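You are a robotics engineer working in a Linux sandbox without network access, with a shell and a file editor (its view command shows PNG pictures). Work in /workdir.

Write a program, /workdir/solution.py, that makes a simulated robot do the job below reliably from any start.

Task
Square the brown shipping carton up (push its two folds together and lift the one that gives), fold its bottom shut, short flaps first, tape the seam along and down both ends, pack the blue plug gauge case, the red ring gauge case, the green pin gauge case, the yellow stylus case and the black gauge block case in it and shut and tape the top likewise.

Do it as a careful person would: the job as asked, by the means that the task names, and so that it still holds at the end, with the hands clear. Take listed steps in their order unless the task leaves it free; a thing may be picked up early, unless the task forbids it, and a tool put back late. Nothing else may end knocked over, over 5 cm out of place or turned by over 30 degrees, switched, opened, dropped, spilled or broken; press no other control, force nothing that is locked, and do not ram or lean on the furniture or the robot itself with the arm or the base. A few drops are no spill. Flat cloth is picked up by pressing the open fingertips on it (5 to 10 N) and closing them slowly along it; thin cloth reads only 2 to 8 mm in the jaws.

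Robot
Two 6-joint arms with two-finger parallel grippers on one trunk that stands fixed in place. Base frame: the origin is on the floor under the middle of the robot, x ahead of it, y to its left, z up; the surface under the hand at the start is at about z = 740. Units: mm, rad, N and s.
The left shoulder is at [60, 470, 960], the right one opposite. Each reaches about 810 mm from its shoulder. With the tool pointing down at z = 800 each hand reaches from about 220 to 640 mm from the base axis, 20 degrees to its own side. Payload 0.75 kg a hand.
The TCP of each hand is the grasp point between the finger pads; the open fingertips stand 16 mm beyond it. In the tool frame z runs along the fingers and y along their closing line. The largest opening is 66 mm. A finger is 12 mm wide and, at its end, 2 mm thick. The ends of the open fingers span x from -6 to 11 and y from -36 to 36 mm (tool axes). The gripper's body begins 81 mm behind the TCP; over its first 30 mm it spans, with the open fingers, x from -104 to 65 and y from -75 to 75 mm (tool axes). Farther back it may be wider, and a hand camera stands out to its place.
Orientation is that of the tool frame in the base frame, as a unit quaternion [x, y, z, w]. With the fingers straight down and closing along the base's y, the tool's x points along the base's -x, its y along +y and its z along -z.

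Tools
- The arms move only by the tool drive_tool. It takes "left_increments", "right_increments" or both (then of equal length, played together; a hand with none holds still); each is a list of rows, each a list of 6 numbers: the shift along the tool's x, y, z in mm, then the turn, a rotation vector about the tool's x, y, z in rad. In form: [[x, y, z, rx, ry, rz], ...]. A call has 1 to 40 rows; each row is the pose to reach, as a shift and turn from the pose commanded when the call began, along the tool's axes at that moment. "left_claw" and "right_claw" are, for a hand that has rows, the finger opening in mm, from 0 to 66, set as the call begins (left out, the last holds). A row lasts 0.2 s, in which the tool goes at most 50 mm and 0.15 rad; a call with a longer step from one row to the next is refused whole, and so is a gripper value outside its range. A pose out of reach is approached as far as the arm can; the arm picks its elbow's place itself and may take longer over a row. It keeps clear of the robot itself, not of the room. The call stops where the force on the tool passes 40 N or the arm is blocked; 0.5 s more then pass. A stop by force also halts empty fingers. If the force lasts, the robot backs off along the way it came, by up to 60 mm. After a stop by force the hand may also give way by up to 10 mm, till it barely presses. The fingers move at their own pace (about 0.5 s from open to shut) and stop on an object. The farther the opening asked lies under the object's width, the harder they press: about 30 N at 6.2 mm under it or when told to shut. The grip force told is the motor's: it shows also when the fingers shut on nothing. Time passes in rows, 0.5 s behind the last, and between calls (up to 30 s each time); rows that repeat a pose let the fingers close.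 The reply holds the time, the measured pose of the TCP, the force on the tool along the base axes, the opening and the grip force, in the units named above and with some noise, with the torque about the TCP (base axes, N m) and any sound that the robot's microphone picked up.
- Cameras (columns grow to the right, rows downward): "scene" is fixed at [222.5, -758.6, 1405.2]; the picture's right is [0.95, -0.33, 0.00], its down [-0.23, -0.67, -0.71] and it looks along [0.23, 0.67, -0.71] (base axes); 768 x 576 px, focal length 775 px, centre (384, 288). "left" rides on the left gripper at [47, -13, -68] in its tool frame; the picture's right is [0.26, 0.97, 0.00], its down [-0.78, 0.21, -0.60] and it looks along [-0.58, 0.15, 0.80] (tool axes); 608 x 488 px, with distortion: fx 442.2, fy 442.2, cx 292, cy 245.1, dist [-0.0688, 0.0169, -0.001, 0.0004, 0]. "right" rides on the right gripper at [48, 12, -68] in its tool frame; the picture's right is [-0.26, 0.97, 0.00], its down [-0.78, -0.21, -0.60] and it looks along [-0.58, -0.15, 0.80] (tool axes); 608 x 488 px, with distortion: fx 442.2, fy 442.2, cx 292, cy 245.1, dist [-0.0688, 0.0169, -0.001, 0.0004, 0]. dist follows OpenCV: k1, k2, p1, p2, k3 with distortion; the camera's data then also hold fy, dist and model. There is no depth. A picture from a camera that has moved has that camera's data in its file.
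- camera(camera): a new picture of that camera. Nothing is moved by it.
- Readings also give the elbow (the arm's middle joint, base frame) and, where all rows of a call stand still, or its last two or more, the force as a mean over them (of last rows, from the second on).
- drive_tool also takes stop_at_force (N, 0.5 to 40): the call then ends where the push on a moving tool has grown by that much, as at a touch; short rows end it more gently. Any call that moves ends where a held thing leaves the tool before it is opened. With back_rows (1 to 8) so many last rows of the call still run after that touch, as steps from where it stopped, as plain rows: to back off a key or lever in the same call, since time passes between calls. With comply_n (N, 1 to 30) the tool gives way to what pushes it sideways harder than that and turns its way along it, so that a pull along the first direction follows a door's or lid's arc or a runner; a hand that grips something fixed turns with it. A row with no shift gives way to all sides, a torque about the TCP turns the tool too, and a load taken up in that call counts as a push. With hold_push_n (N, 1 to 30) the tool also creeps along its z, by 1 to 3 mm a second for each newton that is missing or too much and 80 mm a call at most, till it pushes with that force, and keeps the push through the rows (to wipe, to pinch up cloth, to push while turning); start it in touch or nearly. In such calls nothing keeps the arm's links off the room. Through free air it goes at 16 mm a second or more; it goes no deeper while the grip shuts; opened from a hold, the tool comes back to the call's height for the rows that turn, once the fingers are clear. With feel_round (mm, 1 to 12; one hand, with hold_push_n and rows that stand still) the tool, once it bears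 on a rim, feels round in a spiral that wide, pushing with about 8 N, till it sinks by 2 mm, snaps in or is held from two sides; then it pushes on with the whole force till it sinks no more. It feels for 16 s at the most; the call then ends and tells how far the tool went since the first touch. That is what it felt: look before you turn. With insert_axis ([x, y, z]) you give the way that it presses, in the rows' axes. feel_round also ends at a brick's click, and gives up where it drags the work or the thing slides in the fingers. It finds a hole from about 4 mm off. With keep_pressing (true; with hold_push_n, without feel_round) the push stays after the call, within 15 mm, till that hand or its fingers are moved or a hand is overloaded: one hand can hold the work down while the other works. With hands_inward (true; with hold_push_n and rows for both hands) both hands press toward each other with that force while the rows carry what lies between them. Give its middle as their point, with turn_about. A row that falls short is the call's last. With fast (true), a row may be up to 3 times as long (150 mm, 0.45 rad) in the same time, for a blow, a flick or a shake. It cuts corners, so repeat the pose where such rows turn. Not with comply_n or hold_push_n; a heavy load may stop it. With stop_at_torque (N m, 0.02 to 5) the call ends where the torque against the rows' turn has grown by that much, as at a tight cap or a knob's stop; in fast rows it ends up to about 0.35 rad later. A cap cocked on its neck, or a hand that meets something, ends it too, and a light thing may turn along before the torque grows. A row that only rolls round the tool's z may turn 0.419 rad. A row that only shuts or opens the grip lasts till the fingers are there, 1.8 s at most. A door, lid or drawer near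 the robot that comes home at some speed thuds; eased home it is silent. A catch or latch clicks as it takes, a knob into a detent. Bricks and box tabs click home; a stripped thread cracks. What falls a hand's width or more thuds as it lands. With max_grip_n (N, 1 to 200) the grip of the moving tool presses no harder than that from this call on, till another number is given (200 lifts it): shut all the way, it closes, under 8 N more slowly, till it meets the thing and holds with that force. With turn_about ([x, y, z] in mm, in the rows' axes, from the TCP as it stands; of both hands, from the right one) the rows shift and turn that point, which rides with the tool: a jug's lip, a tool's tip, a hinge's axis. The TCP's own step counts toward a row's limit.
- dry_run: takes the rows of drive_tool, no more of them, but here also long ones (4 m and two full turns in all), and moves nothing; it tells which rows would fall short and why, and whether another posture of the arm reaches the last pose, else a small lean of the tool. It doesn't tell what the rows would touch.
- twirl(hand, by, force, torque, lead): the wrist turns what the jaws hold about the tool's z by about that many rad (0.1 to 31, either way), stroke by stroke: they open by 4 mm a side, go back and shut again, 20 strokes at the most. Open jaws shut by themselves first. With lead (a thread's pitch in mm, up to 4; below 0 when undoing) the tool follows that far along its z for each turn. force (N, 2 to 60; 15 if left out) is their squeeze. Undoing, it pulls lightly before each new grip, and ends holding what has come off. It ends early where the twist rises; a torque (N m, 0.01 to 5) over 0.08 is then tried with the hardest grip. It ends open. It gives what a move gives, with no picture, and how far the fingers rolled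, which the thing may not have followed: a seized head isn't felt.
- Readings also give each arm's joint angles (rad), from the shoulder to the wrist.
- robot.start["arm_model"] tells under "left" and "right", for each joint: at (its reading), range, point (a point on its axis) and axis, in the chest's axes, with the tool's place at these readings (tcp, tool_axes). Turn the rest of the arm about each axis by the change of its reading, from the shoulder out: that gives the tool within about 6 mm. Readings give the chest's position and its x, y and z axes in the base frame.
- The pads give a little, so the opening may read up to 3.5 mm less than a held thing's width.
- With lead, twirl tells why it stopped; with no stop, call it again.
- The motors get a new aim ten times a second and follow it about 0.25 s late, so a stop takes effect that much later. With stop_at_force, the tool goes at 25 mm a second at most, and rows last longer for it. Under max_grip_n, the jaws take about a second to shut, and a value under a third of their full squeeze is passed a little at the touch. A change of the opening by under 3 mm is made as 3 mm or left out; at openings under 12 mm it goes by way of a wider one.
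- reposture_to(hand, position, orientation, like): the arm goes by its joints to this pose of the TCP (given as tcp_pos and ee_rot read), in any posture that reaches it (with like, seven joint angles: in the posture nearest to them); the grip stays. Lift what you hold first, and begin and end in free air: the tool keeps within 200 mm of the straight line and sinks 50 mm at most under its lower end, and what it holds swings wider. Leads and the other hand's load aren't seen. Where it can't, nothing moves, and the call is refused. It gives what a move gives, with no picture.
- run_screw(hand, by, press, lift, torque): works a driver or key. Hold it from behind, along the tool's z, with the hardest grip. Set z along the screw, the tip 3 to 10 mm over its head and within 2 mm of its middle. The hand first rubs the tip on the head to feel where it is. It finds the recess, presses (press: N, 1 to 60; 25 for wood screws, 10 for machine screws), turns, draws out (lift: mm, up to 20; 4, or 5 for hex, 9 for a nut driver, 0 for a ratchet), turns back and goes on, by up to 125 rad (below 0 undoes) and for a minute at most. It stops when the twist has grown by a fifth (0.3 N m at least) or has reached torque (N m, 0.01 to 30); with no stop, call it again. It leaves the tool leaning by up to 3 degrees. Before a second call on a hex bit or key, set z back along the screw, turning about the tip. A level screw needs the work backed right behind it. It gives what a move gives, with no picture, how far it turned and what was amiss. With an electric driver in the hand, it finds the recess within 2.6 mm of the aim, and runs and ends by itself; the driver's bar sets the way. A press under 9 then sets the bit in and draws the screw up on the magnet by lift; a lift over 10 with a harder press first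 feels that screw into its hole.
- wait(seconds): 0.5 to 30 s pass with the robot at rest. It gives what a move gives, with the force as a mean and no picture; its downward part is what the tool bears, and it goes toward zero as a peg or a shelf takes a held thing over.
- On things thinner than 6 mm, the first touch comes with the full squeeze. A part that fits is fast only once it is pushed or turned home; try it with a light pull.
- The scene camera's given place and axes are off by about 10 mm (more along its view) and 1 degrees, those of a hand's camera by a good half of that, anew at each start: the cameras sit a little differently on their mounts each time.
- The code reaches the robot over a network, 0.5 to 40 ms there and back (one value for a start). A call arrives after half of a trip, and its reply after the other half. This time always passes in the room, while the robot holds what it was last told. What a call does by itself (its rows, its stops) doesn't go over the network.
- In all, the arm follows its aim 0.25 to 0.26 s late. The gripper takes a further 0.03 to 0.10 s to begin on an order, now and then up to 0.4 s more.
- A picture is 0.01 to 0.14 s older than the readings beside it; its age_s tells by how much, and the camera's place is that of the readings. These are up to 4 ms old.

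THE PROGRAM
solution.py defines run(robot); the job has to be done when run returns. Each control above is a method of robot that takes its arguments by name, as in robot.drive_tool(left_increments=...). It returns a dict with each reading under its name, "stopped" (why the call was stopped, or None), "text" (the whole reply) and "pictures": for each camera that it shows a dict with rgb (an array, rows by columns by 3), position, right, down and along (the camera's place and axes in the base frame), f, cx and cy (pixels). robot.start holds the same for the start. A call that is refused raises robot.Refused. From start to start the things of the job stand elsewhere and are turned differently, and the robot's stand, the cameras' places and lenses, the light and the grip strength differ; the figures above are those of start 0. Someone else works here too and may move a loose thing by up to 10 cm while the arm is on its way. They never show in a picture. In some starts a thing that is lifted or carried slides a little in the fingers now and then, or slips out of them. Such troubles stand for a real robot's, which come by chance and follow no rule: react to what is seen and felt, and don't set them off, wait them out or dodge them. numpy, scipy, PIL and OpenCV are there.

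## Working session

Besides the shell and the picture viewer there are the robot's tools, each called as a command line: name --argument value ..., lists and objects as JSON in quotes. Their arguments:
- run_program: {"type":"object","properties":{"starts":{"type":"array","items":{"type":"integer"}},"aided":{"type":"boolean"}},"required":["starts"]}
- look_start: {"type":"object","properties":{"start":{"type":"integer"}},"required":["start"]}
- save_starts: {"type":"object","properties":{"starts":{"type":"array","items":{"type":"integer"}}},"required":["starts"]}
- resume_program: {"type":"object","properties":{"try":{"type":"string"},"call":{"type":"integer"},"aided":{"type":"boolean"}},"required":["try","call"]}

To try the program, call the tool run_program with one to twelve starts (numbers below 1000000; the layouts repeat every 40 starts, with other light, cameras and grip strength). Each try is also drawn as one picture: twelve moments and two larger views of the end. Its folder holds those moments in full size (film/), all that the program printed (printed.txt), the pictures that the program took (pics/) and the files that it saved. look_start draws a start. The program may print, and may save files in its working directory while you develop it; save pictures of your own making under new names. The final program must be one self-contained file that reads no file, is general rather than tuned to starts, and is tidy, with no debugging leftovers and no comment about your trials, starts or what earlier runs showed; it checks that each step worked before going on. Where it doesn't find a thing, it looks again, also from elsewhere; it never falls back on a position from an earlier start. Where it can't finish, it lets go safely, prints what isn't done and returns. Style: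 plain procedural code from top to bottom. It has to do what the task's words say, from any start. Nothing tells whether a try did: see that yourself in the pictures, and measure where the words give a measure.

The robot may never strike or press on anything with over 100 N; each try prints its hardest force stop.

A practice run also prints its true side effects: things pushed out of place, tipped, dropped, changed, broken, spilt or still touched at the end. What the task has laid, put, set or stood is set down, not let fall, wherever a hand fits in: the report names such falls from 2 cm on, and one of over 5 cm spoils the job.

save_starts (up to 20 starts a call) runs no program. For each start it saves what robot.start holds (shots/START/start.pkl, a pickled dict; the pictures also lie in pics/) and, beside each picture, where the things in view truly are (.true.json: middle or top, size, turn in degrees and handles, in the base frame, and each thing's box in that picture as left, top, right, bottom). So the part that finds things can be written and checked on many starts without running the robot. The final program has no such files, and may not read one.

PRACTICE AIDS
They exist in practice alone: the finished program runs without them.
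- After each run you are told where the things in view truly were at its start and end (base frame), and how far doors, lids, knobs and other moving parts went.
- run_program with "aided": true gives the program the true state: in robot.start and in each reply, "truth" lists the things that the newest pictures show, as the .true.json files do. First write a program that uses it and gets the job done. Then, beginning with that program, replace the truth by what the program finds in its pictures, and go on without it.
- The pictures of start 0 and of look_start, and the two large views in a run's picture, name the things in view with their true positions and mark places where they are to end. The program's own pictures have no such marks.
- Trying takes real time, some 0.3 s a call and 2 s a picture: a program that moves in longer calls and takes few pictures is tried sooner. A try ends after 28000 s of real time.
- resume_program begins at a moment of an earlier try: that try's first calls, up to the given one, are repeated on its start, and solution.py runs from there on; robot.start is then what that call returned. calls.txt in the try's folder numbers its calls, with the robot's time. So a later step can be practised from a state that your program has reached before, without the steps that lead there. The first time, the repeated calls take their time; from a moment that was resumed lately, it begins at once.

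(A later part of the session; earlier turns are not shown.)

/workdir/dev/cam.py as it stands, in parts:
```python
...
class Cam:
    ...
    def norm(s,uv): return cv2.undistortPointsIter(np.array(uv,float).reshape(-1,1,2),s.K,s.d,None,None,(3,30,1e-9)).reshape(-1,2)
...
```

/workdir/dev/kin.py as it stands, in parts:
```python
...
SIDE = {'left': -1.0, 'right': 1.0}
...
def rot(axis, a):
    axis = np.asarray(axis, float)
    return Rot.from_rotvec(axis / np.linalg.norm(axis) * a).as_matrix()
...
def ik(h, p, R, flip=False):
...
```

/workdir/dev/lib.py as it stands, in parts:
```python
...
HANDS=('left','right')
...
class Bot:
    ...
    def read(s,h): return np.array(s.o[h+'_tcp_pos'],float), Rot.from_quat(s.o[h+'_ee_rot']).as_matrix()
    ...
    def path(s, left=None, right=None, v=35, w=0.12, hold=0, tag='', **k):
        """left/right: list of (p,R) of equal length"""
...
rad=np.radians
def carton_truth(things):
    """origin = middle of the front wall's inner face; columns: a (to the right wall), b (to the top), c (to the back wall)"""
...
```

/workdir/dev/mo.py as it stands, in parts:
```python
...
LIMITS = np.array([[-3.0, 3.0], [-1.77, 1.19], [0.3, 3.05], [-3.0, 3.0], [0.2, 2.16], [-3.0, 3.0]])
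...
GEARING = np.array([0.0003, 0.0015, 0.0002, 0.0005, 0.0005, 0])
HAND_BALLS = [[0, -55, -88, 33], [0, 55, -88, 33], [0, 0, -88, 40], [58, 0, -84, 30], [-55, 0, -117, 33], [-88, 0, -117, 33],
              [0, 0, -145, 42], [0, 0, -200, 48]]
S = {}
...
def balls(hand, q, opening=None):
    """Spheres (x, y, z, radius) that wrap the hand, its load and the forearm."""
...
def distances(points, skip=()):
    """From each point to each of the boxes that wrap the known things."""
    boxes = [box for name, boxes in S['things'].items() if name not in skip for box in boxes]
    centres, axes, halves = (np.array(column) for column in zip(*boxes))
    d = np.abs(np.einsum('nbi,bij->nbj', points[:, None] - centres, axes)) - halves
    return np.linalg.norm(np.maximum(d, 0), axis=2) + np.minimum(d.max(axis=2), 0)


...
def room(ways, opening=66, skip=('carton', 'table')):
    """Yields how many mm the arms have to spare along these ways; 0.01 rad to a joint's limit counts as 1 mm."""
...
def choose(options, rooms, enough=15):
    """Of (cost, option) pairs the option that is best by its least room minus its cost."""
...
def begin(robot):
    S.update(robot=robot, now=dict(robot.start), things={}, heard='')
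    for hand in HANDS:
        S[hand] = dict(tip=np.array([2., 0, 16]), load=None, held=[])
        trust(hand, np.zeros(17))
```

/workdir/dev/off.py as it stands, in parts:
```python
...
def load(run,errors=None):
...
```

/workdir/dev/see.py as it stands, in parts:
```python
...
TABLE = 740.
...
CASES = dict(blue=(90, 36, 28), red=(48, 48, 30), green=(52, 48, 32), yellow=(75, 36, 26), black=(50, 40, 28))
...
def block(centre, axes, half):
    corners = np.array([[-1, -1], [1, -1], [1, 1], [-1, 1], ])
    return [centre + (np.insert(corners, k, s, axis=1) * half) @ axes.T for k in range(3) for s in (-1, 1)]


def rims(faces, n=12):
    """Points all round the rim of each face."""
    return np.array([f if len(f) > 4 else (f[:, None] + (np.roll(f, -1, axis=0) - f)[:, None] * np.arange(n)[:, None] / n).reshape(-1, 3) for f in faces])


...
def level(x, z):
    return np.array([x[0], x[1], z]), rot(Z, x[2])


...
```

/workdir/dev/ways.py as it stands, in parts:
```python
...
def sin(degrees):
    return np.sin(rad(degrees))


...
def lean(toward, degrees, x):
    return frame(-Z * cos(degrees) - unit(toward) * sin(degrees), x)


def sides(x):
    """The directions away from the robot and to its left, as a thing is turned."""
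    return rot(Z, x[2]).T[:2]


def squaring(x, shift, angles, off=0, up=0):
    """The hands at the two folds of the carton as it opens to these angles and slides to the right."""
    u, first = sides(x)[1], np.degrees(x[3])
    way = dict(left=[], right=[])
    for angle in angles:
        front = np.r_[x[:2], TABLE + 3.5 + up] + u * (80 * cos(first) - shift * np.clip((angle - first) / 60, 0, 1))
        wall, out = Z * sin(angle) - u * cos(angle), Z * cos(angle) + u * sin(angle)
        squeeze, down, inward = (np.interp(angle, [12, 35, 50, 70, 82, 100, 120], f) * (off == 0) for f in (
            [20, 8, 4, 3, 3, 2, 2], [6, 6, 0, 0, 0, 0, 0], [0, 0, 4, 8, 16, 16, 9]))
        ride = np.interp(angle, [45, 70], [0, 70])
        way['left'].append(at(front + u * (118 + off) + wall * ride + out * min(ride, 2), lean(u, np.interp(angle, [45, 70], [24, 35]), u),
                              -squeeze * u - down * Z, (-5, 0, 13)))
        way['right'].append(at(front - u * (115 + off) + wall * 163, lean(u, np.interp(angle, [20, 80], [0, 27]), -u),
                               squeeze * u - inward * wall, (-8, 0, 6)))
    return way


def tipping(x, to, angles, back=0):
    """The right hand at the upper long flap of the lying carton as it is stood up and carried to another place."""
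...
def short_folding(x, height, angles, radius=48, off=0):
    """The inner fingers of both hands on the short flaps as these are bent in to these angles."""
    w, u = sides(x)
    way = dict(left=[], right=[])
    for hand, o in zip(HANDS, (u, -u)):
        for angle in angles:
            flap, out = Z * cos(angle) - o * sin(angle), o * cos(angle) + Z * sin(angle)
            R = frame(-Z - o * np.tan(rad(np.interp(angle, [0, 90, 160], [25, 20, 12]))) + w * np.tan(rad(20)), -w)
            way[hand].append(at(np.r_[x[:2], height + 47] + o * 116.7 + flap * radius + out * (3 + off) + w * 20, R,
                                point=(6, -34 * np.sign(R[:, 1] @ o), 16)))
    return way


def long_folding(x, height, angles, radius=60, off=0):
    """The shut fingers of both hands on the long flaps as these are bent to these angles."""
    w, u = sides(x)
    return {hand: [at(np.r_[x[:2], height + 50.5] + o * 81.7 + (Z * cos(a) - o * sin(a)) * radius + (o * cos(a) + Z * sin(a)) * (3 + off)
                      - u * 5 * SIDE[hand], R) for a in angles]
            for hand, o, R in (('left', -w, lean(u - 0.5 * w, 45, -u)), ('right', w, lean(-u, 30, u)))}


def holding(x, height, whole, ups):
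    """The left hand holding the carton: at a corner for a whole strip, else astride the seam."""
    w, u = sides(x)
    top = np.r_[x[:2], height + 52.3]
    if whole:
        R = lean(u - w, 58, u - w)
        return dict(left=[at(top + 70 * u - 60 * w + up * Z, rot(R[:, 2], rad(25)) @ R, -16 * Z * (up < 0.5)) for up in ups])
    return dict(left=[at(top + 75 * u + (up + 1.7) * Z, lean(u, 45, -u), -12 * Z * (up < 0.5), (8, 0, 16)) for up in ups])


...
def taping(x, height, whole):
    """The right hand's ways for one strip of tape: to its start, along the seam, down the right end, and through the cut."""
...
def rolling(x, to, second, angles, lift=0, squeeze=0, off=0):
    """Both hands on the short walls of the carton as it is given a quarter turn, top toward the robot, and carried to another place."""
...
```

```bash
cd /workdir && python3 - <<'E'
s=open('dev/ways.py').read()
s=s.replace("for hand, o in zip(HANDS, (u, -u)):\n        for angle in angles:\n            flap, out","for hand, o, back in zip(HANDS, (u, -u), (15, 5)):\n        for angle in angles:\n            flap, out")
s=s.replace("w * np.tan(rad(20)), -w)","w * np.tan(rad(back)), -w)")
s=s.replace("""                      - u * 5 * SIDE[hand], R) for a in angles]
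            for hand, o, R in (('left', -w, lean(u - 0.5 * w, 45, -u)), ('right', w, lean(-u, 30, u)))}""",
"""                      + u * 45, R) for a in angles]
            for hand, o, R in (('left', -w, lean(u - w, 45, u - w) @ rot(Z, rad(150))), ('right', w, lean(-u, 30, u)))}""")
s=s.replace("rot(R[:, 2], rad(25)) @ R,","R @ rot(Z, rad(25)),")
s+='''

def gun_lifting(x, heights):
    """The right hand at the handle of the lying gun, and on the arc on which the gun comes to hang."""
    ahead, left = sides(x)
    grip = np.r_[x[:2], TABLE + 39] - 137 * ahead - 26 * left
    return dict(right=[(grip + ahead * np.interp(up, [0, 60, 120, 180], [0, 12, 42, 72]) + up * Z, lean(-ahead, 10, -ahead)) for up in heights])


def note_gun(x):
    centre, axes = level(x, TABLE + 28)
    S['things']['gun'] = [(centre, axes @ rot(Z, a), np.array([48, 27, 28])) for a in rad([0, 60, 120])] + [
        (centre + axes @ [-124, -26, 0], axes, np.array([64, 12, 20])), (centre + axes @ [30, -42, 0], axes, np.array([90, 32, 28]))]


def note_tray(x):
    centre, axes = level(x, TABLE + 8)
    S['things']['tray'] = [(centre + axes @ at, axes, np.array(half)) for at, half in (
        ([131, 0, 0], [4, 95, 8]), ([-131, 0, 0], [4, 95, 8]), ([0, 91, 0], [135, 4, 8]), ([0, -91, 0], [135, 4, 8]))]


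def note_case(colour, x, floor):
    half = np.array(CASES[colour]) / 2
    S['things'][colour] = [(*level(x, floor + half[2]), half)]


def note_room(leaflet):
    S['things'].update(table=[(np.array([500, 0, TABLE - 100]), np.eye(3), np.array([900, 1500, 100]))],
                       stand=[(np.array([0, 0, 783]), np.eye(3), np.array([195, 700, 50]))],
                       leaflet=[(np.array([leaflet + 104, -170, TABLE + 132]), rot(Y, rad(37)), np.array([4, 520, 166]))])


def outline(x, deep, long):
    """Points round the foot of a rectangle with these half sizes."""
    return rims(block(*level(x, TABLE + 8), np.array([deep, long, 0]))[-1:], 40)[0]


def flat_rooms(x, to, shift):
    """Room for sliding the flat carton to another place and squaring it there."""
    skip = ('carton', 'table', 'stand')
    yield min(to[0] - S['edge'] - 60, to[0] - 198 * abs(np.sin(to[2])) - S['edge'] - 25)
    yield from room(squaring(to, shift, [70, 138]))
    yield from room(squaring(to, shift, [2], off=10))
    yield from room(squaring(to, shift, [20, 45, 90, 110]))
    first = np.minimum(distances(outline(x, 131, 196), skip).min(axis=0), 5)
    for t in (1, 0.5, 0.25, 0.1):
        yield 12 + 4 * (distances(outline(x + t * (to - x), 131, 196), skip).min(axis=0) - first).min()
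    lying = np.r_[to[:2] + (80 - shift) * sides(to)[1][:2], to[2]]
    for back in (0, 80):
        yield from room(tipping(lying, lying, [0], back))


def closing_rooms(x, height):
    """Room for folding and taping the upper end of the carton at this place."""
    yield outline(x, 84, 119)[:, 0].min() - S['edge']
    skip = ('carton', 'table', 'gun')
    for part in taping(x, height, True):
        yield from room(part, 22, skip)
    yield from room(short_folding(x, height, [155, 100, 50, 0]))
    yield from room(long_folding(x, height, [95, 50, 0, -45]), 0)
    yield from room(holding(x, height, False, [0, 60]))
    yield from room(holding(x, height, True, [0, 30]), 0)
    yield distances(outline(x, 84, 119), ('carton', 'table')).min() - 10
    centre, axes = level(x, height)
    hand = balls('right', ik('right', *gun_lifting(S['gun place'], [0])['right'][0]), 66)
    yield (np.linalg.norm(np.maximum(np.abs((hand[:, :3] - centre) @ axes)[:, :2] - [84, 119], 0), axis=1) - hand[:, 3])[:-4].min()
'''
open('dev/ways.py','w').write(s)
E
cat > tmp/world.py <<'E'
import sys,pickle; sys.path.insert(0,'/workdir/dev')
from ways import *
from lib import carton_truth
np.set_printoptions(precision=2,suppress=True,linewidth=200)
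K=pickle.load(open('/workdir/tmp/layouts.pkl','rb'))
class Rb: start={}
def world(s,seed=0):
    begin(Rb); S['gun']=(26,253,0); T=K[s]; rng=np.random.default_rng(s+100*seed)
    S['now'].update(left_gripper_width=66,right_gripper_width=66)
    C,R,th=carton_truth(list(T.values())); u=-R[:,0]; w=R[:,1]
    x=np.r_[(C-80*u)[:2],np.arctan2(w[1],w[0]),rad(2),np.zeros(4)]
    S['edge']=C[0]-200; note_room(C[0]+165); S['rests on']='side'; S['cases']={}
    for c in CASES:
        t=[t for k,t in T.items() if k.startswith(c) and 'case' in k][0]
        S['cases'][c]=np.r_[t['centre'][:2],rad(t['yaw']+(90 if c!='black' else 0))],744.; note_case(c,*S['cases'][c])
    if 'grey outgoing tray' in T: t=T['grey outgoing tray']; tr=np.r_[t['centre'][:2],rad(t['yaw']+90)]
    else:
        b=S['cases']['black'][0]; A=rot(Z,b[2]+np.pi/2); tr=np.r_[b[:2]+A[:2,1]*40,b[2]+np.pi/2]
    S['tray']=tr; note_tray(tr)
    if 'red tape gun' in T:
        t=T['red tape gun']; g=np.r_[(t['centre']+rot(Z,rad(t['yaw']))@[35,9,0])[:2],rad(t['yaw'])]; note_gun(g)
    else:
        while 1:
            a=rad(rng.uniform(-15,15)); g=np.r_[(C+[25,-355,0]+np.r_[rng.uniform(-40,40),rng.uniform(-25,25),0]+rot(Z,a)@[35,9,0])[:2],a]; note_gun(g)
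            if distances(outline(x,131,197),[k for k in S['things'] if k!='gun']).min()>4: break
    S['gun place']=g
    return x
E
cat > tmp/p1.py <<'E'
from world import *
import time
for s in range(40):
    x=world(s); t0=time.time()
    opts=[(np.hypot(dx,dy)/40+2*bool(dx or dy)+shift/60,(x+np.r_[dx,dy,np.zeros(6)],shift)) for dx in range(-150,31,15) for dy in range(-60,61,10) for shift in (0,45,90,135)]
    o=choose(opts,lambda o:flat_rooms(x,*o),10)
    out=f'{s} M{x[:2].round()} {np.degrees(x[2]):.0f} '+(f'd{(o[0]-x)[:2]} sh{o[1]} room {min(flat_rooms(x,*o)):.0f}' if o else 'NONE')
    st=[(abs(a)/5+np.hypot(px-350,py+170)/40,np.array([px,py,rad(a)])) for px in range(280,461,15) for py in range(-300,-60,15) for a in (-8,0,8,16)]
    p=choose(st,lambda p:closing_rooms(p,871.))
    def both(p):
        yield from closing_rooms(p,871.)
        yield from room(rolling(p,p,0,[0,45,90],off=20),40)
        yield from room(rolling(p,p,1,[0,45,90],off=20),40)
    p2=choose(st,both,10)
    f=lambda p:'NONE' if p is None else f'{p[:2]} {np.degrees(p[2]):.0f}'
    print(out,'| st',f(p),'' if p is None else round(min(closing_rooms(p,871.))),'| +roll',f(p2),'t%.0f'%(time.time()-t0),flush=True)
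E
cd tmp && time python3 p1.py
```

```text
0 M[ 392. -232.] 2 d[-75. -30.] sh0 room 0 | st [ 355. -165.] 0 20 | +roll NONE t9
1 M[ 510. -130.] 0 d[-105.  -50.] sh0 room 12 | st [ 415. -165.] 0 17 | +roll [ 400. -150.] 0 t2
2 M[488. -78.] -16 d[-90. -20.] sh90 room 6 | st [ 400. -150.] 0 7 | +roll NONE t4
3 M[ 434. -196.] -3 d[-105.  -10.] sh0 room 1 | st [ 355. -165.] 0 26 | +roll [ 355. -150.] 8 t3
4 M[ 524. -247.] 18 d[-75.   0.] sh0 room 8 | st [ 400. -165.] 0 17 | +roll [ 400. -195.] 0 t3
5 M[ 432. -183.] -16 NONE | st [ 355. -165.] 0 18 | +roll [ 355. -165.] 0 t1
6 M[ 382. -252.] -8 d[-60.  10.] sh0 room 7 | st [ 355. -165.] 0 26 | +roll [ 340. -225.] 0 t2
7 M[ 514. -279.] 10 d[-135.  -10.] sh0 room 9 | st [ 400. -195.] 0 10 | +roll [ 400. -195.] 0 t3
8 M[ 350. -110.] 7 d[-15.   0.] sh0 room 7 | st [ 355. -165.] 0 26 | +roll [ 310. -105.] 0 t10
9 M[ 450. -165.] -20 d[-60. -20.] sh0 room 9 | st [ 385. -165.] 0 21 | +roll [ 370. -165.] 0 t4
10 M[ 354. -302.] -4 d[0. 0.] sh0 room 8 | st [ 355. -210.] 0 24 | +roll [ 355. -195.] -8 t10
11 M[ 387. -238.] 2 d[-75.   0.] sh0 room 0 | st [ 355. -165.] 0 26 | +roll [ 310. -135.] 0 t10
12 M[ 471. -230.] 11 d[-75. -30.] sh0 room 10 | st [ 355. -165.] 0 15 | +roll [ 370. -165.] 8 t1
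13 M[ 449. -275.] -30 NONE | st [ 400. -180.] 0 21 | +roll [ 385. -165.] 0 t1
14 M[ 469. -221.] 3 d[-105.  -10.] sh0 room 7 | st [ 370. -165.] 0 21 | +roll [ 385. -195.] 8 t3
15 M[ 413. -317.] -11 d[-90.  10.] sh0 room 2 | st [ 355. -210.] 0 17 | +roll [ 325. -210.] 0 t6
16 M[ 471. -234.] -18 NONE | st [ 400. -165.] 0 19 | +roll [ 385. -135.] 0 t2
17 M[ 388. -213.] 6 NONE | st [ 355. -165.] 0 26 | +roll [ 310. -135.] 0 t10
18 M[ 460. -292.] -12 d[-105.   10.] sh0 room 0 | st [ 385. -195.] 0 24 | +roll [ 385. -195.] 8 t3
19 M[ 437. -221.] 15 d[-60.   0.] sh90 room 9 | st [ 355. -165.] 0 26 | +roll [ 325. -195.] 0 t1
20 M[ 444. -288.] -7 d[-90. -10.] sh0 room 5 | st [ 355. -195.] 0 18 | +roll [ 340. -180.] 0 t5
21 M[ 364. -290.] 8 NONE | st [ 355. -195.] 0 20 | +roll NONE t10
22 M[ 481. -208.] 18 d[-45.  10.] sh0 room 3 | st [ 355. -165.] 0 15 | +roll [ 355. -165.] 0 t1
23 M[ 443. -275.] -3 d[-60.   0.] sh0 room 12 | st [ 355. -165.] 0 18 | +roll [ 355. -165.] 0 t0
24 M[ 394. -159.] -7 NONE | st [ 355. -165.] 0 26 | +roll NONE t9
25 M[ 335. -225.] -7 d[-15.   0.] sh0 room 0 | st [ 355. -165.] 0 26 | +roll [ 310. -135.] 0 t11
26 M[ 359. -243.] 14 d[15. 10.] sh0 room 0 | st [ 355. -165.] 0 26 | +roll [ 325. -225.] 0 t10
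27 M[282. -82.] -23 NONE | st [ 310. -105.] 0 15 | +roll NONE t11
28 M[ 460. -180.] -0 d[-120.  -10.] sh0 room 6 | st [ 370. -165.] 0 24 | +roll [ 370. -135.] 8 t2
29 M[ 336. -222.] -24 NONE | st [ 355. -165.] 0 26 | +roll [ 310. -135.] 0 t9
30 M[ 360. -130.] 0 d[-60. -30.] sh0 room 8 | st [ 355. -165.] 0 26 | +roll [ 325. -120.] 0 t10
31 M[ 420. -171.] -2 d[-60. -30.] sh0 room 10 | st [ 355. -165.] 0 26 | +roll [ 325. -195.] 0 t3
32 M[ 342. -245.] 4 d[15. 20.] sh0 room 7 | st [ 355. -165.] 0 26 | +roll [ 325. -225.] 0 t10
33 M[ 457. -193.] 11 d[-30.  20.] sh0 room 2 | st [ 355. -165.] 0 26 | +roll [ 355. -180.] 0 t6
34 M[394. -83.] -10 d[-15. -10.] sh90 room 12 | st [ 355. -135.] 0 19 | +roll [ 325. -150.] 0 t7
35 M[ 451. -145.] 3 d[-90.   0.] sh0 room 13 | st [ 355. -165.] 0 25 | +roll [ 340. -165.] 0 t0
36 M[ 410. -238.] 1 d[-105.  -20.] sh0 room 9 | st [ 355. -165.] 0 26 | +roll [ 325. -225.] 0 t2
37 M[ 437. -146.] -2 d[-45. -20.] sh0 room 10 | st [ 355. -165.] 0 26 | +roll [ 370. -180.] 0 t3
38 M[ 410. -180.] -0 d[-90. -60.] sh0 room 14 | st [ 355. -165.] 0 26 | +roll [ 325. -180.] 0 t1
39 M[ 410. -180.] 0 d[-15.   0.] sh0 room 5 | st [ 355. -165.] 0 26 | +roll [ 325. -180.] 0 t1
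real	3m17.134s
user	3m13.188s
sys	0m0.131s
```

```bash
cd /workdir && python3 - <<'E'
s=open('dev/mo.py').read()
s=s.replace("""HAND_BALLS = [[0, -55, -88, 33], [0, 55, -88, 33], [0, 0, -88, 40], [58, 0, -84, 30], [-55, 0, -117, 33], [-88, 0, -117, 33],
              [0, 0, -145, 42], [0, 0, -200, 48]]""","""HAND_BALLS = [[0, -55, -92, 26], [0, 55, -92, 26], [0, 0, -95, 36], [60, -15, -68, 16], [60, 15, -68, 16], [60, 0, -90, 28],
              [-55, 0, -117, 33], [-88, 0, -117, 33], [0, 0, -145, 42], [0, 0, -200, 48]]""")
open('dev/mo.py','w').write(s)
s=open('dev/ways.py').read()
s=s.replace("def squaring(x, shift, angles, off=0, up=0):","def squaring(x, shift, tilt, angles, off=0, up=0):").replace("[45, 70], [24, 35])","[45, 70], [tilt, 35])")
s=s.replace("def flat_rooms(x, to, shift):","def flat_rooms(x, to, shift, tilt):").replace("squaring(to, shift, [","squaring(to, shift, tilt, [")
open('dev/ways.py','w').write(s)
E
cat > tmp/p2.py <<'E'
from world import *
import time
def why(ways,op=66):
    names=[n for n,b in S['things'].items() if n not in('carton','table') for _ in b]; best=(99,)
    for h,l in ways.items():
        for i,p in enumerate(l):
            q=ik(h,*p[:2]); M=np.r_[q-LIMITS[:,0],LIMITS[:,1]-q]; best=min(best,(round(100*M.min()),h[0],i,'-+'[M.argmin()//6]+str(M.argmin()%6+1)))
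            B=balls(h,q,op); D=distances(B[:,:3],('carton','table'))-B[:,3:]; a,b=np.unravel_index(D.argmin(),D.shape); best=min(best,(round(D.min()),h[0],i,names[b]+str(a)))
    return best
if __name__=='__main__':
 for s in map(int,sys.argv[1:]):
    x=world(s); t0=time.time(); out=f'{s} M{x[:2].round()} {np.degrees(x[2]):.0f} '
    for yaws in ([x[2]],rad([-8,0,8])):
        opts=[(np.hypot(dx,dy)/40+2*bool(dx or dy)+shift/60+abs(t-22)/4,(np.r_[x[0]+dx,x[1]+dy,a,x[3:]],shift,t)) for dx in range(-150,61,15) for dy in range(-60,61,10) for shift in (0,60,120) for t in (18,26) for a in yaws]
        o=choose(opts,lambda o:flat_rooms(x,*o),10)
        out+=(f'd{(o[0]-x)[:2]} y{np.degrees(o[0][2]):.0f} sh{o[1]} t{o[2]} room {min(flat_rooms(x,*o)):.0f} {why(squaring(*o,[2,45,70,90,138],off=10))} | ' if o else 'NONE | ')
        if o and min(flat_rooms(x,*o))>5: break
    print(out,'t%.0f'%(time.time()-t0),flush=True)
E
cd tmp && (python3 p2.py $(seq 0 19) > o1 & python3 p2.py $(seq 20 39) > o2; wait; cat o1 o2)
```

```text
0 M[ 392. -232.] 2 d[-90. -30.] y2 sh0 t18 room 8 (8, 'l', 0, 'green9') |  t1
1 M[ 510. -130.] 0 d[-45. -30.] y0 sh60 t18 room 11 (11, 'l', 0, 'green9') |  t0
2 M[488. -78.] -16 d[-60. -10.] y-16 sh120 t18 room 9 (9, 'l', 0, 'tray1') |  t1
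3 M[ 434. -196.] -3 d[-120.    0.] y-3 sh0 t18 room 4 (4, 'l', 0, 'tray4') | d[-120.  -10.] y0 sh0 t18 room 11 (11, 'l', 0, 'tray4') |  t5
4 M[ 524. -247.] 18 d[-60.   0.] y18 sh0 t18 room 11 (11, 'r', 0, 'gun9') |  t0
5 M[ 432. -183.] -16 d[-45.  10.] y-16 sh0 t18 room 3 (3, 'l', 0, 'tray1') | d[-90.   0.] y0 sh0 t18 room 12 (7, 'l', 4, 'green3') |  t3
6 M[ 382. -252.] -8 d[-15.  10.] y-8 sh0 t18 room 12 (12, 'l', 0, 'black9') |  t0
7 M[ 514. -279.] 10 d[-135.    0.] y10 sh0 t18 room 10 (10, 'l', 0, 'tray4') |  t1
8 M[ 350. -110.] 7 d[-30.   0.] y7 sh0 t18 room 13 (13, 'r', 0, 'gun2') |  t0
9 M[ 450. -165.] -20 d[-60. -20.] y-20 sh0 t26 room 9 (11, 'l', 0, '+2') |  t0
10 M[ 354. -302.] -4 d[-45.   0.] y-4 sh0 t18 room 9 (7, 'l', 4, 'green0') |  t0
11 M[ 387. -238.] 2 d[-90.  10.] y2 sh0 t18 room 4 (4, 'l', 0, 'tray1') | d[-45.  10.] y-8 sh0 t18 room 4 (4, 'l', 0, 'tray1') |  t6
12 M[ 471. -230.] 11 d[-75. -30.] y11 sh0 t18 room 11 (11, 'l', 0, 'green10') |  t0
13 M[ 449. -275.] -30 NONE | d[-60.   0.] y8 sh0 t18 room 11 (7, 'l', 4, 'green3') |  t1
14 M[ 469. -221.] 3 d[-105.  -10.] y3 sh0 t18 room 10 (6, 'l', 4, 'green3') |  t1
15 M[ 413. -317.] -11 NONE | d[-75.   0.] y8 sh0 t18 room 10 (10, 'l', 0, 'red10') |  t1
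16 M[ 471. -234.] -18 NONE | d[-75. -30.] y0 sh0 t18 room 11 (11, 'l', 0, 'green10') |  t1
17 M[ 388. -213.] 6 NONE | NONE |  t7
18 M[ 460. -292.] -12 d[-105.   30.] y-12 sh0 t18 room 0 (0, 'l', 0, 'tray1') | d[-90.   0.] y8 sh0 t18 room 15 (16, 'l', 4, 'green3') |  t1
19 M[ 437. -221.] 15 d[0. 0.] y15 sh0 t18 room 11 (11, 'r', 0, 'gun9') |  t0
20 M[ 444. -288.] -7 d[-120.  -10.] y-7 sh0 t18 room 7 (8, 'l', 0, 'green9') |  t1
21 M[ 364. -290.] 8 NONE | d[-15.  20.] y-8 sh0 t18 room 3 (3, 'l', 0, 'tray1') |  t5
22 M[ 481. -208.] 18 d[-120.   10.] y18 sh120 t18 room 9 (8, 'l', 4, '-5') |  t2
23 M[ 443. -275.] -3 d[-45.   0.] y-3 sh0 t26 room 10 (13, 'l', 0, '+2') |  t0
24 M[ 394. -159.] -7 d[-15.   0.] y-7 sh0 t18 room 0 (0, 'l', 0, 'tray1') | d[-60. -10.] y0 sh0 t18 room 6 (4, 'l', 4, 'green0') |  t7
25 M[ 335. -225.] -7 d[-30.   0.] y-7 sh0 t18 room 4 (4, 'l', 0, 'tray1') | d[0. 0.] y8 sh0 t18 room 3 (3, 'l', 0, 'tray4') |  t5
26 M[ 359. -243.] 14 d[30. 10.] y14 sh60 t18 room 8 (8, 'l', 0, 'green9') |  t1
27 M[282. -82.] -23 NONE | NONE |  t5
28 M[ 460. -180.] -0 d[-75.   0.] y-0 sh0 t18 room 8 (5, 'l', 4, 'green3') |  t1
29 M[ 336. -222.] -24 NONE | d[ 60. -10.] y0 sh0 t18 room 10 (9, 'l', 4, 'red3') |  t2
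30 M[ 360. -130.] 0 d[-30.   0.] y0 sh0 t18 room 12 (12, 'l', 0, 'black9') |  t0
31 M[ 420. -171.] -2 d[-60. -20.] y-2 sh0 t18 room 11 (11, 'l', 0, 'tray4') |  t0
32 M[ 342. -245.] 4 d[15. 20.] y4 sh0 t18 room 9 (9, 'l', 0, 'green9') |  t0
33 M[ 457. -193.] 11 d[-120.   10.] y11 sh120 t18 room 8 (8, 'l', 0, 'green10') |  t2
34 M[394. -83.] -10 d[0. 0.] y-10 sh120 t18 room 9 (9, 'l', 0, 'tray1') |  t0
35 M[ 451. -145.] 3 d[0. 0.] y3 sh60 t18 room 8 (8, 'l', 0, 'green9') |  t0
36 M[ 410. -238.] 1 d[-75. -20.] y1 sh0 t18 room 12 (12, 'l', 0, 'green10') |  t1
37 M[ 437. -146.] -2 d[-45. -20.] y-2 sh0 t18 room 13 (11, 'l', 4, 'blue0') |  t0
38 M[ 410. -180.] -0 d[0. 0.] y-0 sh0 t18 room 9 (5, 'l', 4, 'green0') |  t0
39 M[ 410. -180.] 0 d[-75. -30.] y0 sh0 t18 room 11 (11, 'l', 0, 'green10') |  t1
```

```bash
cd /workdir && cat > tmp/p3.py <<'E'
from p2 import *
for s in map(int,sys.argv[1:]):
    x=world(s); t0=time.time(); out=f'{s} M{x[:2].round()} {np.degrees(x[2]):.0f} '
    note_gun(S['gun place']-[0,45,0])
    for yaws in ([x[2]],x[2]+rad([8,16,24])):
        opts=[(np.hypot(dx,dy)/40+2*bool(dx or dy)+shift/60+abs(t-22)/4,(np.r_[x[0]+dx,x[1]+dy,a,x[3:]],shift,t)) for dx in range(-150,61,15) for dy in range(-80,61,10) for shift in (0,60,120) for t in (18,26) for a in yaws]
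        o=choose(opts,lambda o:flat_rooms(x,*o),10)
        out+=(f'd{(o[0]-x)[:2]} y{np.degrees(o[0][2]):.0f} sh{o[1]} t{o[2]} room {min(flat_rooms(x,*o)):.0f} {why(squaring(*o,[2,45,70,90,138],off=10))} | ' if o else 'NONE | ')
        if o and min(flat_rooms(x,*o))>5: break
    else:
        print(out,'t%.0f'%(time.time()-t0),flush=True); continue
    if len(yaws)>1: print(out,'t%.0f'%(time.time()-t0),flush=True)
E
cd tmp && (python3 p3.py $(seq 0 19) > o1 & python3 p3.py $(seq 20 39) > o2; wait; cat o1 o2)
cat > p4.py <<'E'
from p2 import *
x=world(38); p=np.array([355,-165,0.])
for sec in (0,1):
    for a in (0,45,90):
        for h in HANDS:
            B=balls(h,ik(h,*rolling(p,p,sec,[a])[h][0][:2]),40); k=np.argsort(B[:,2]-B[:,3])[:3]
            if h=='right': print(sec,a,[(int(i),(B[i,:3]-[355,-165-119,B[i,3]]).round().astype(int).tolist()) for i in k], 'xmin',(B[:,0]-B[:,3])[:-4].min().round()-355)
E
python3 p4.py
```

```text
13 M[ 449. -275.] -30 NONE | d[-90.   0.] y-6 sh0 t18 room 8 (8, 'l', 0, 'green10') |  t1
15 M[ 413. -317.] -11 NONE | d[-60.   0.] y13 sh0 t18 room 11 (9, 'l', 4, '-5') |  t1
16 M[ 471. -234.] -18 NONE | d[-60. -30.] y6 sh0 t18 room 11 (11, 'l', 0, 'green10') |  t1
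18 M[ 460. -292.] -12 d[-105.   30.] y-12 sh0 t18 room 0 (0, 'l', 0, 'tray1') | d[-60.   0.] y12 sh0 t18 room 11 (12, 'l', 0, 'green10') |  t1
27 M[282. -82.] -23 NONE | d[15.  0.] y1 sh60 t18 room 8 (8, 'l', 0, 'green9') |  t4
29 M[ 336. -222.] -24 NONE | d[ 15. -10.] y-0 sh0 t18 room 11 (6, 'l', 4, 'green0') |  t1
0 0 [(6, [49, -105, 801]), (13, [151, -113, 824]), (15, [83, -211, 827])] xmin -23.0
0 45 [(6, [37, -105, 869]), (9, [-38, -93, 882]), (11, [-42, -115, 885])] xmin -70.0
0 90 [(11, [-64, -115, 801]), (9, [-51, -93, 805]), (10, [-80, -93, 813])] xmin -128.0
1 0 [(6, [1, -105, 786]), (13, [103, -113, 809]), (15, [35, -211, 812])] xmin -71.0
1 45 [(6, [8, -105, 830]), (9, [-67, -93, 843]), (11, [-71, -115, 846])] xmin -99.0
1 90 [(11, [-57, -115, 761]), (9, [-44, -93, 765]), (10, [-73, -93, 773])] xmin -121.0
```

```bash
cd /workdir; ls; ls dev tmp old; wc -l dev/*.py
```

```text
dev
last.sh
old
pics
pr.sh
runs
shots
solution.py
start0
tmp
x.sh
y.sh
dev:
__pycache__
aid.py
cam.py
head.py
kin.py
lib.py
mo.py
off.py
see.py
ways.py

old:
aid.py
mo.py
mo2.py
off.py
see.py
see2.py

tmp:
a.png
a1.png
a2.png
acc_left.png
acc_right.png
b.png
ba.py
ba_008_start38.pkl
cal.py
cal_056_start13.pkl
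cal_056_start15.pkl
cal_056_start22.pkl
cal_056_start27.pkl
cal_056_start7.pkl
cal_056_start9.pkl
cal_058_start113.pkl
cal_058_start47.pkl
cal_058_start58.pkl
cal_058_start69.pkl
cal_058_start83.pkl
cal_058_start91.pkl
col.py
cone.py
crop.py
d2.py
design.py
det.py
det2.py
dl.txt
dr.txt
err.py
f70.pkl
f70.py
fit.py
fit2.py
fit3.py
g70.pkl
g70.py
grip.py
h70.py
j2.py
jd.npy
jl.py
lay.py
lay2.py
layouts.pkl
m0.png
m20.png
maps.py
maps2.py
mont.py
mos.py
o1
o2
orth.py
p1.py
p2.py
p3.py
p4.py
sfm.py
sfm_008_start38.pkl
stiff.pkl
stiff.py
stiff2.py
stiff3.py
style.py
style2.py
tile.py
tr.py
tr_056_start13.pkl
tr_056_start15.pkl
tr_056_start22.pkl
tr_056_start27.pkl
tr_056_start7.pkl
tr_056_start9.pkl
true38.pkl
v1.py
v70.txt
world.py
  108 dev/aid.py
   19 dev/cam.py
    6 dev/head.py
   47 dev/kin.py
  141 dev/lib.py
  306 dev/mo.py
   22 dev/off.py
  278 dev/see.py
  193 dev/ways.py
 1120 total
```

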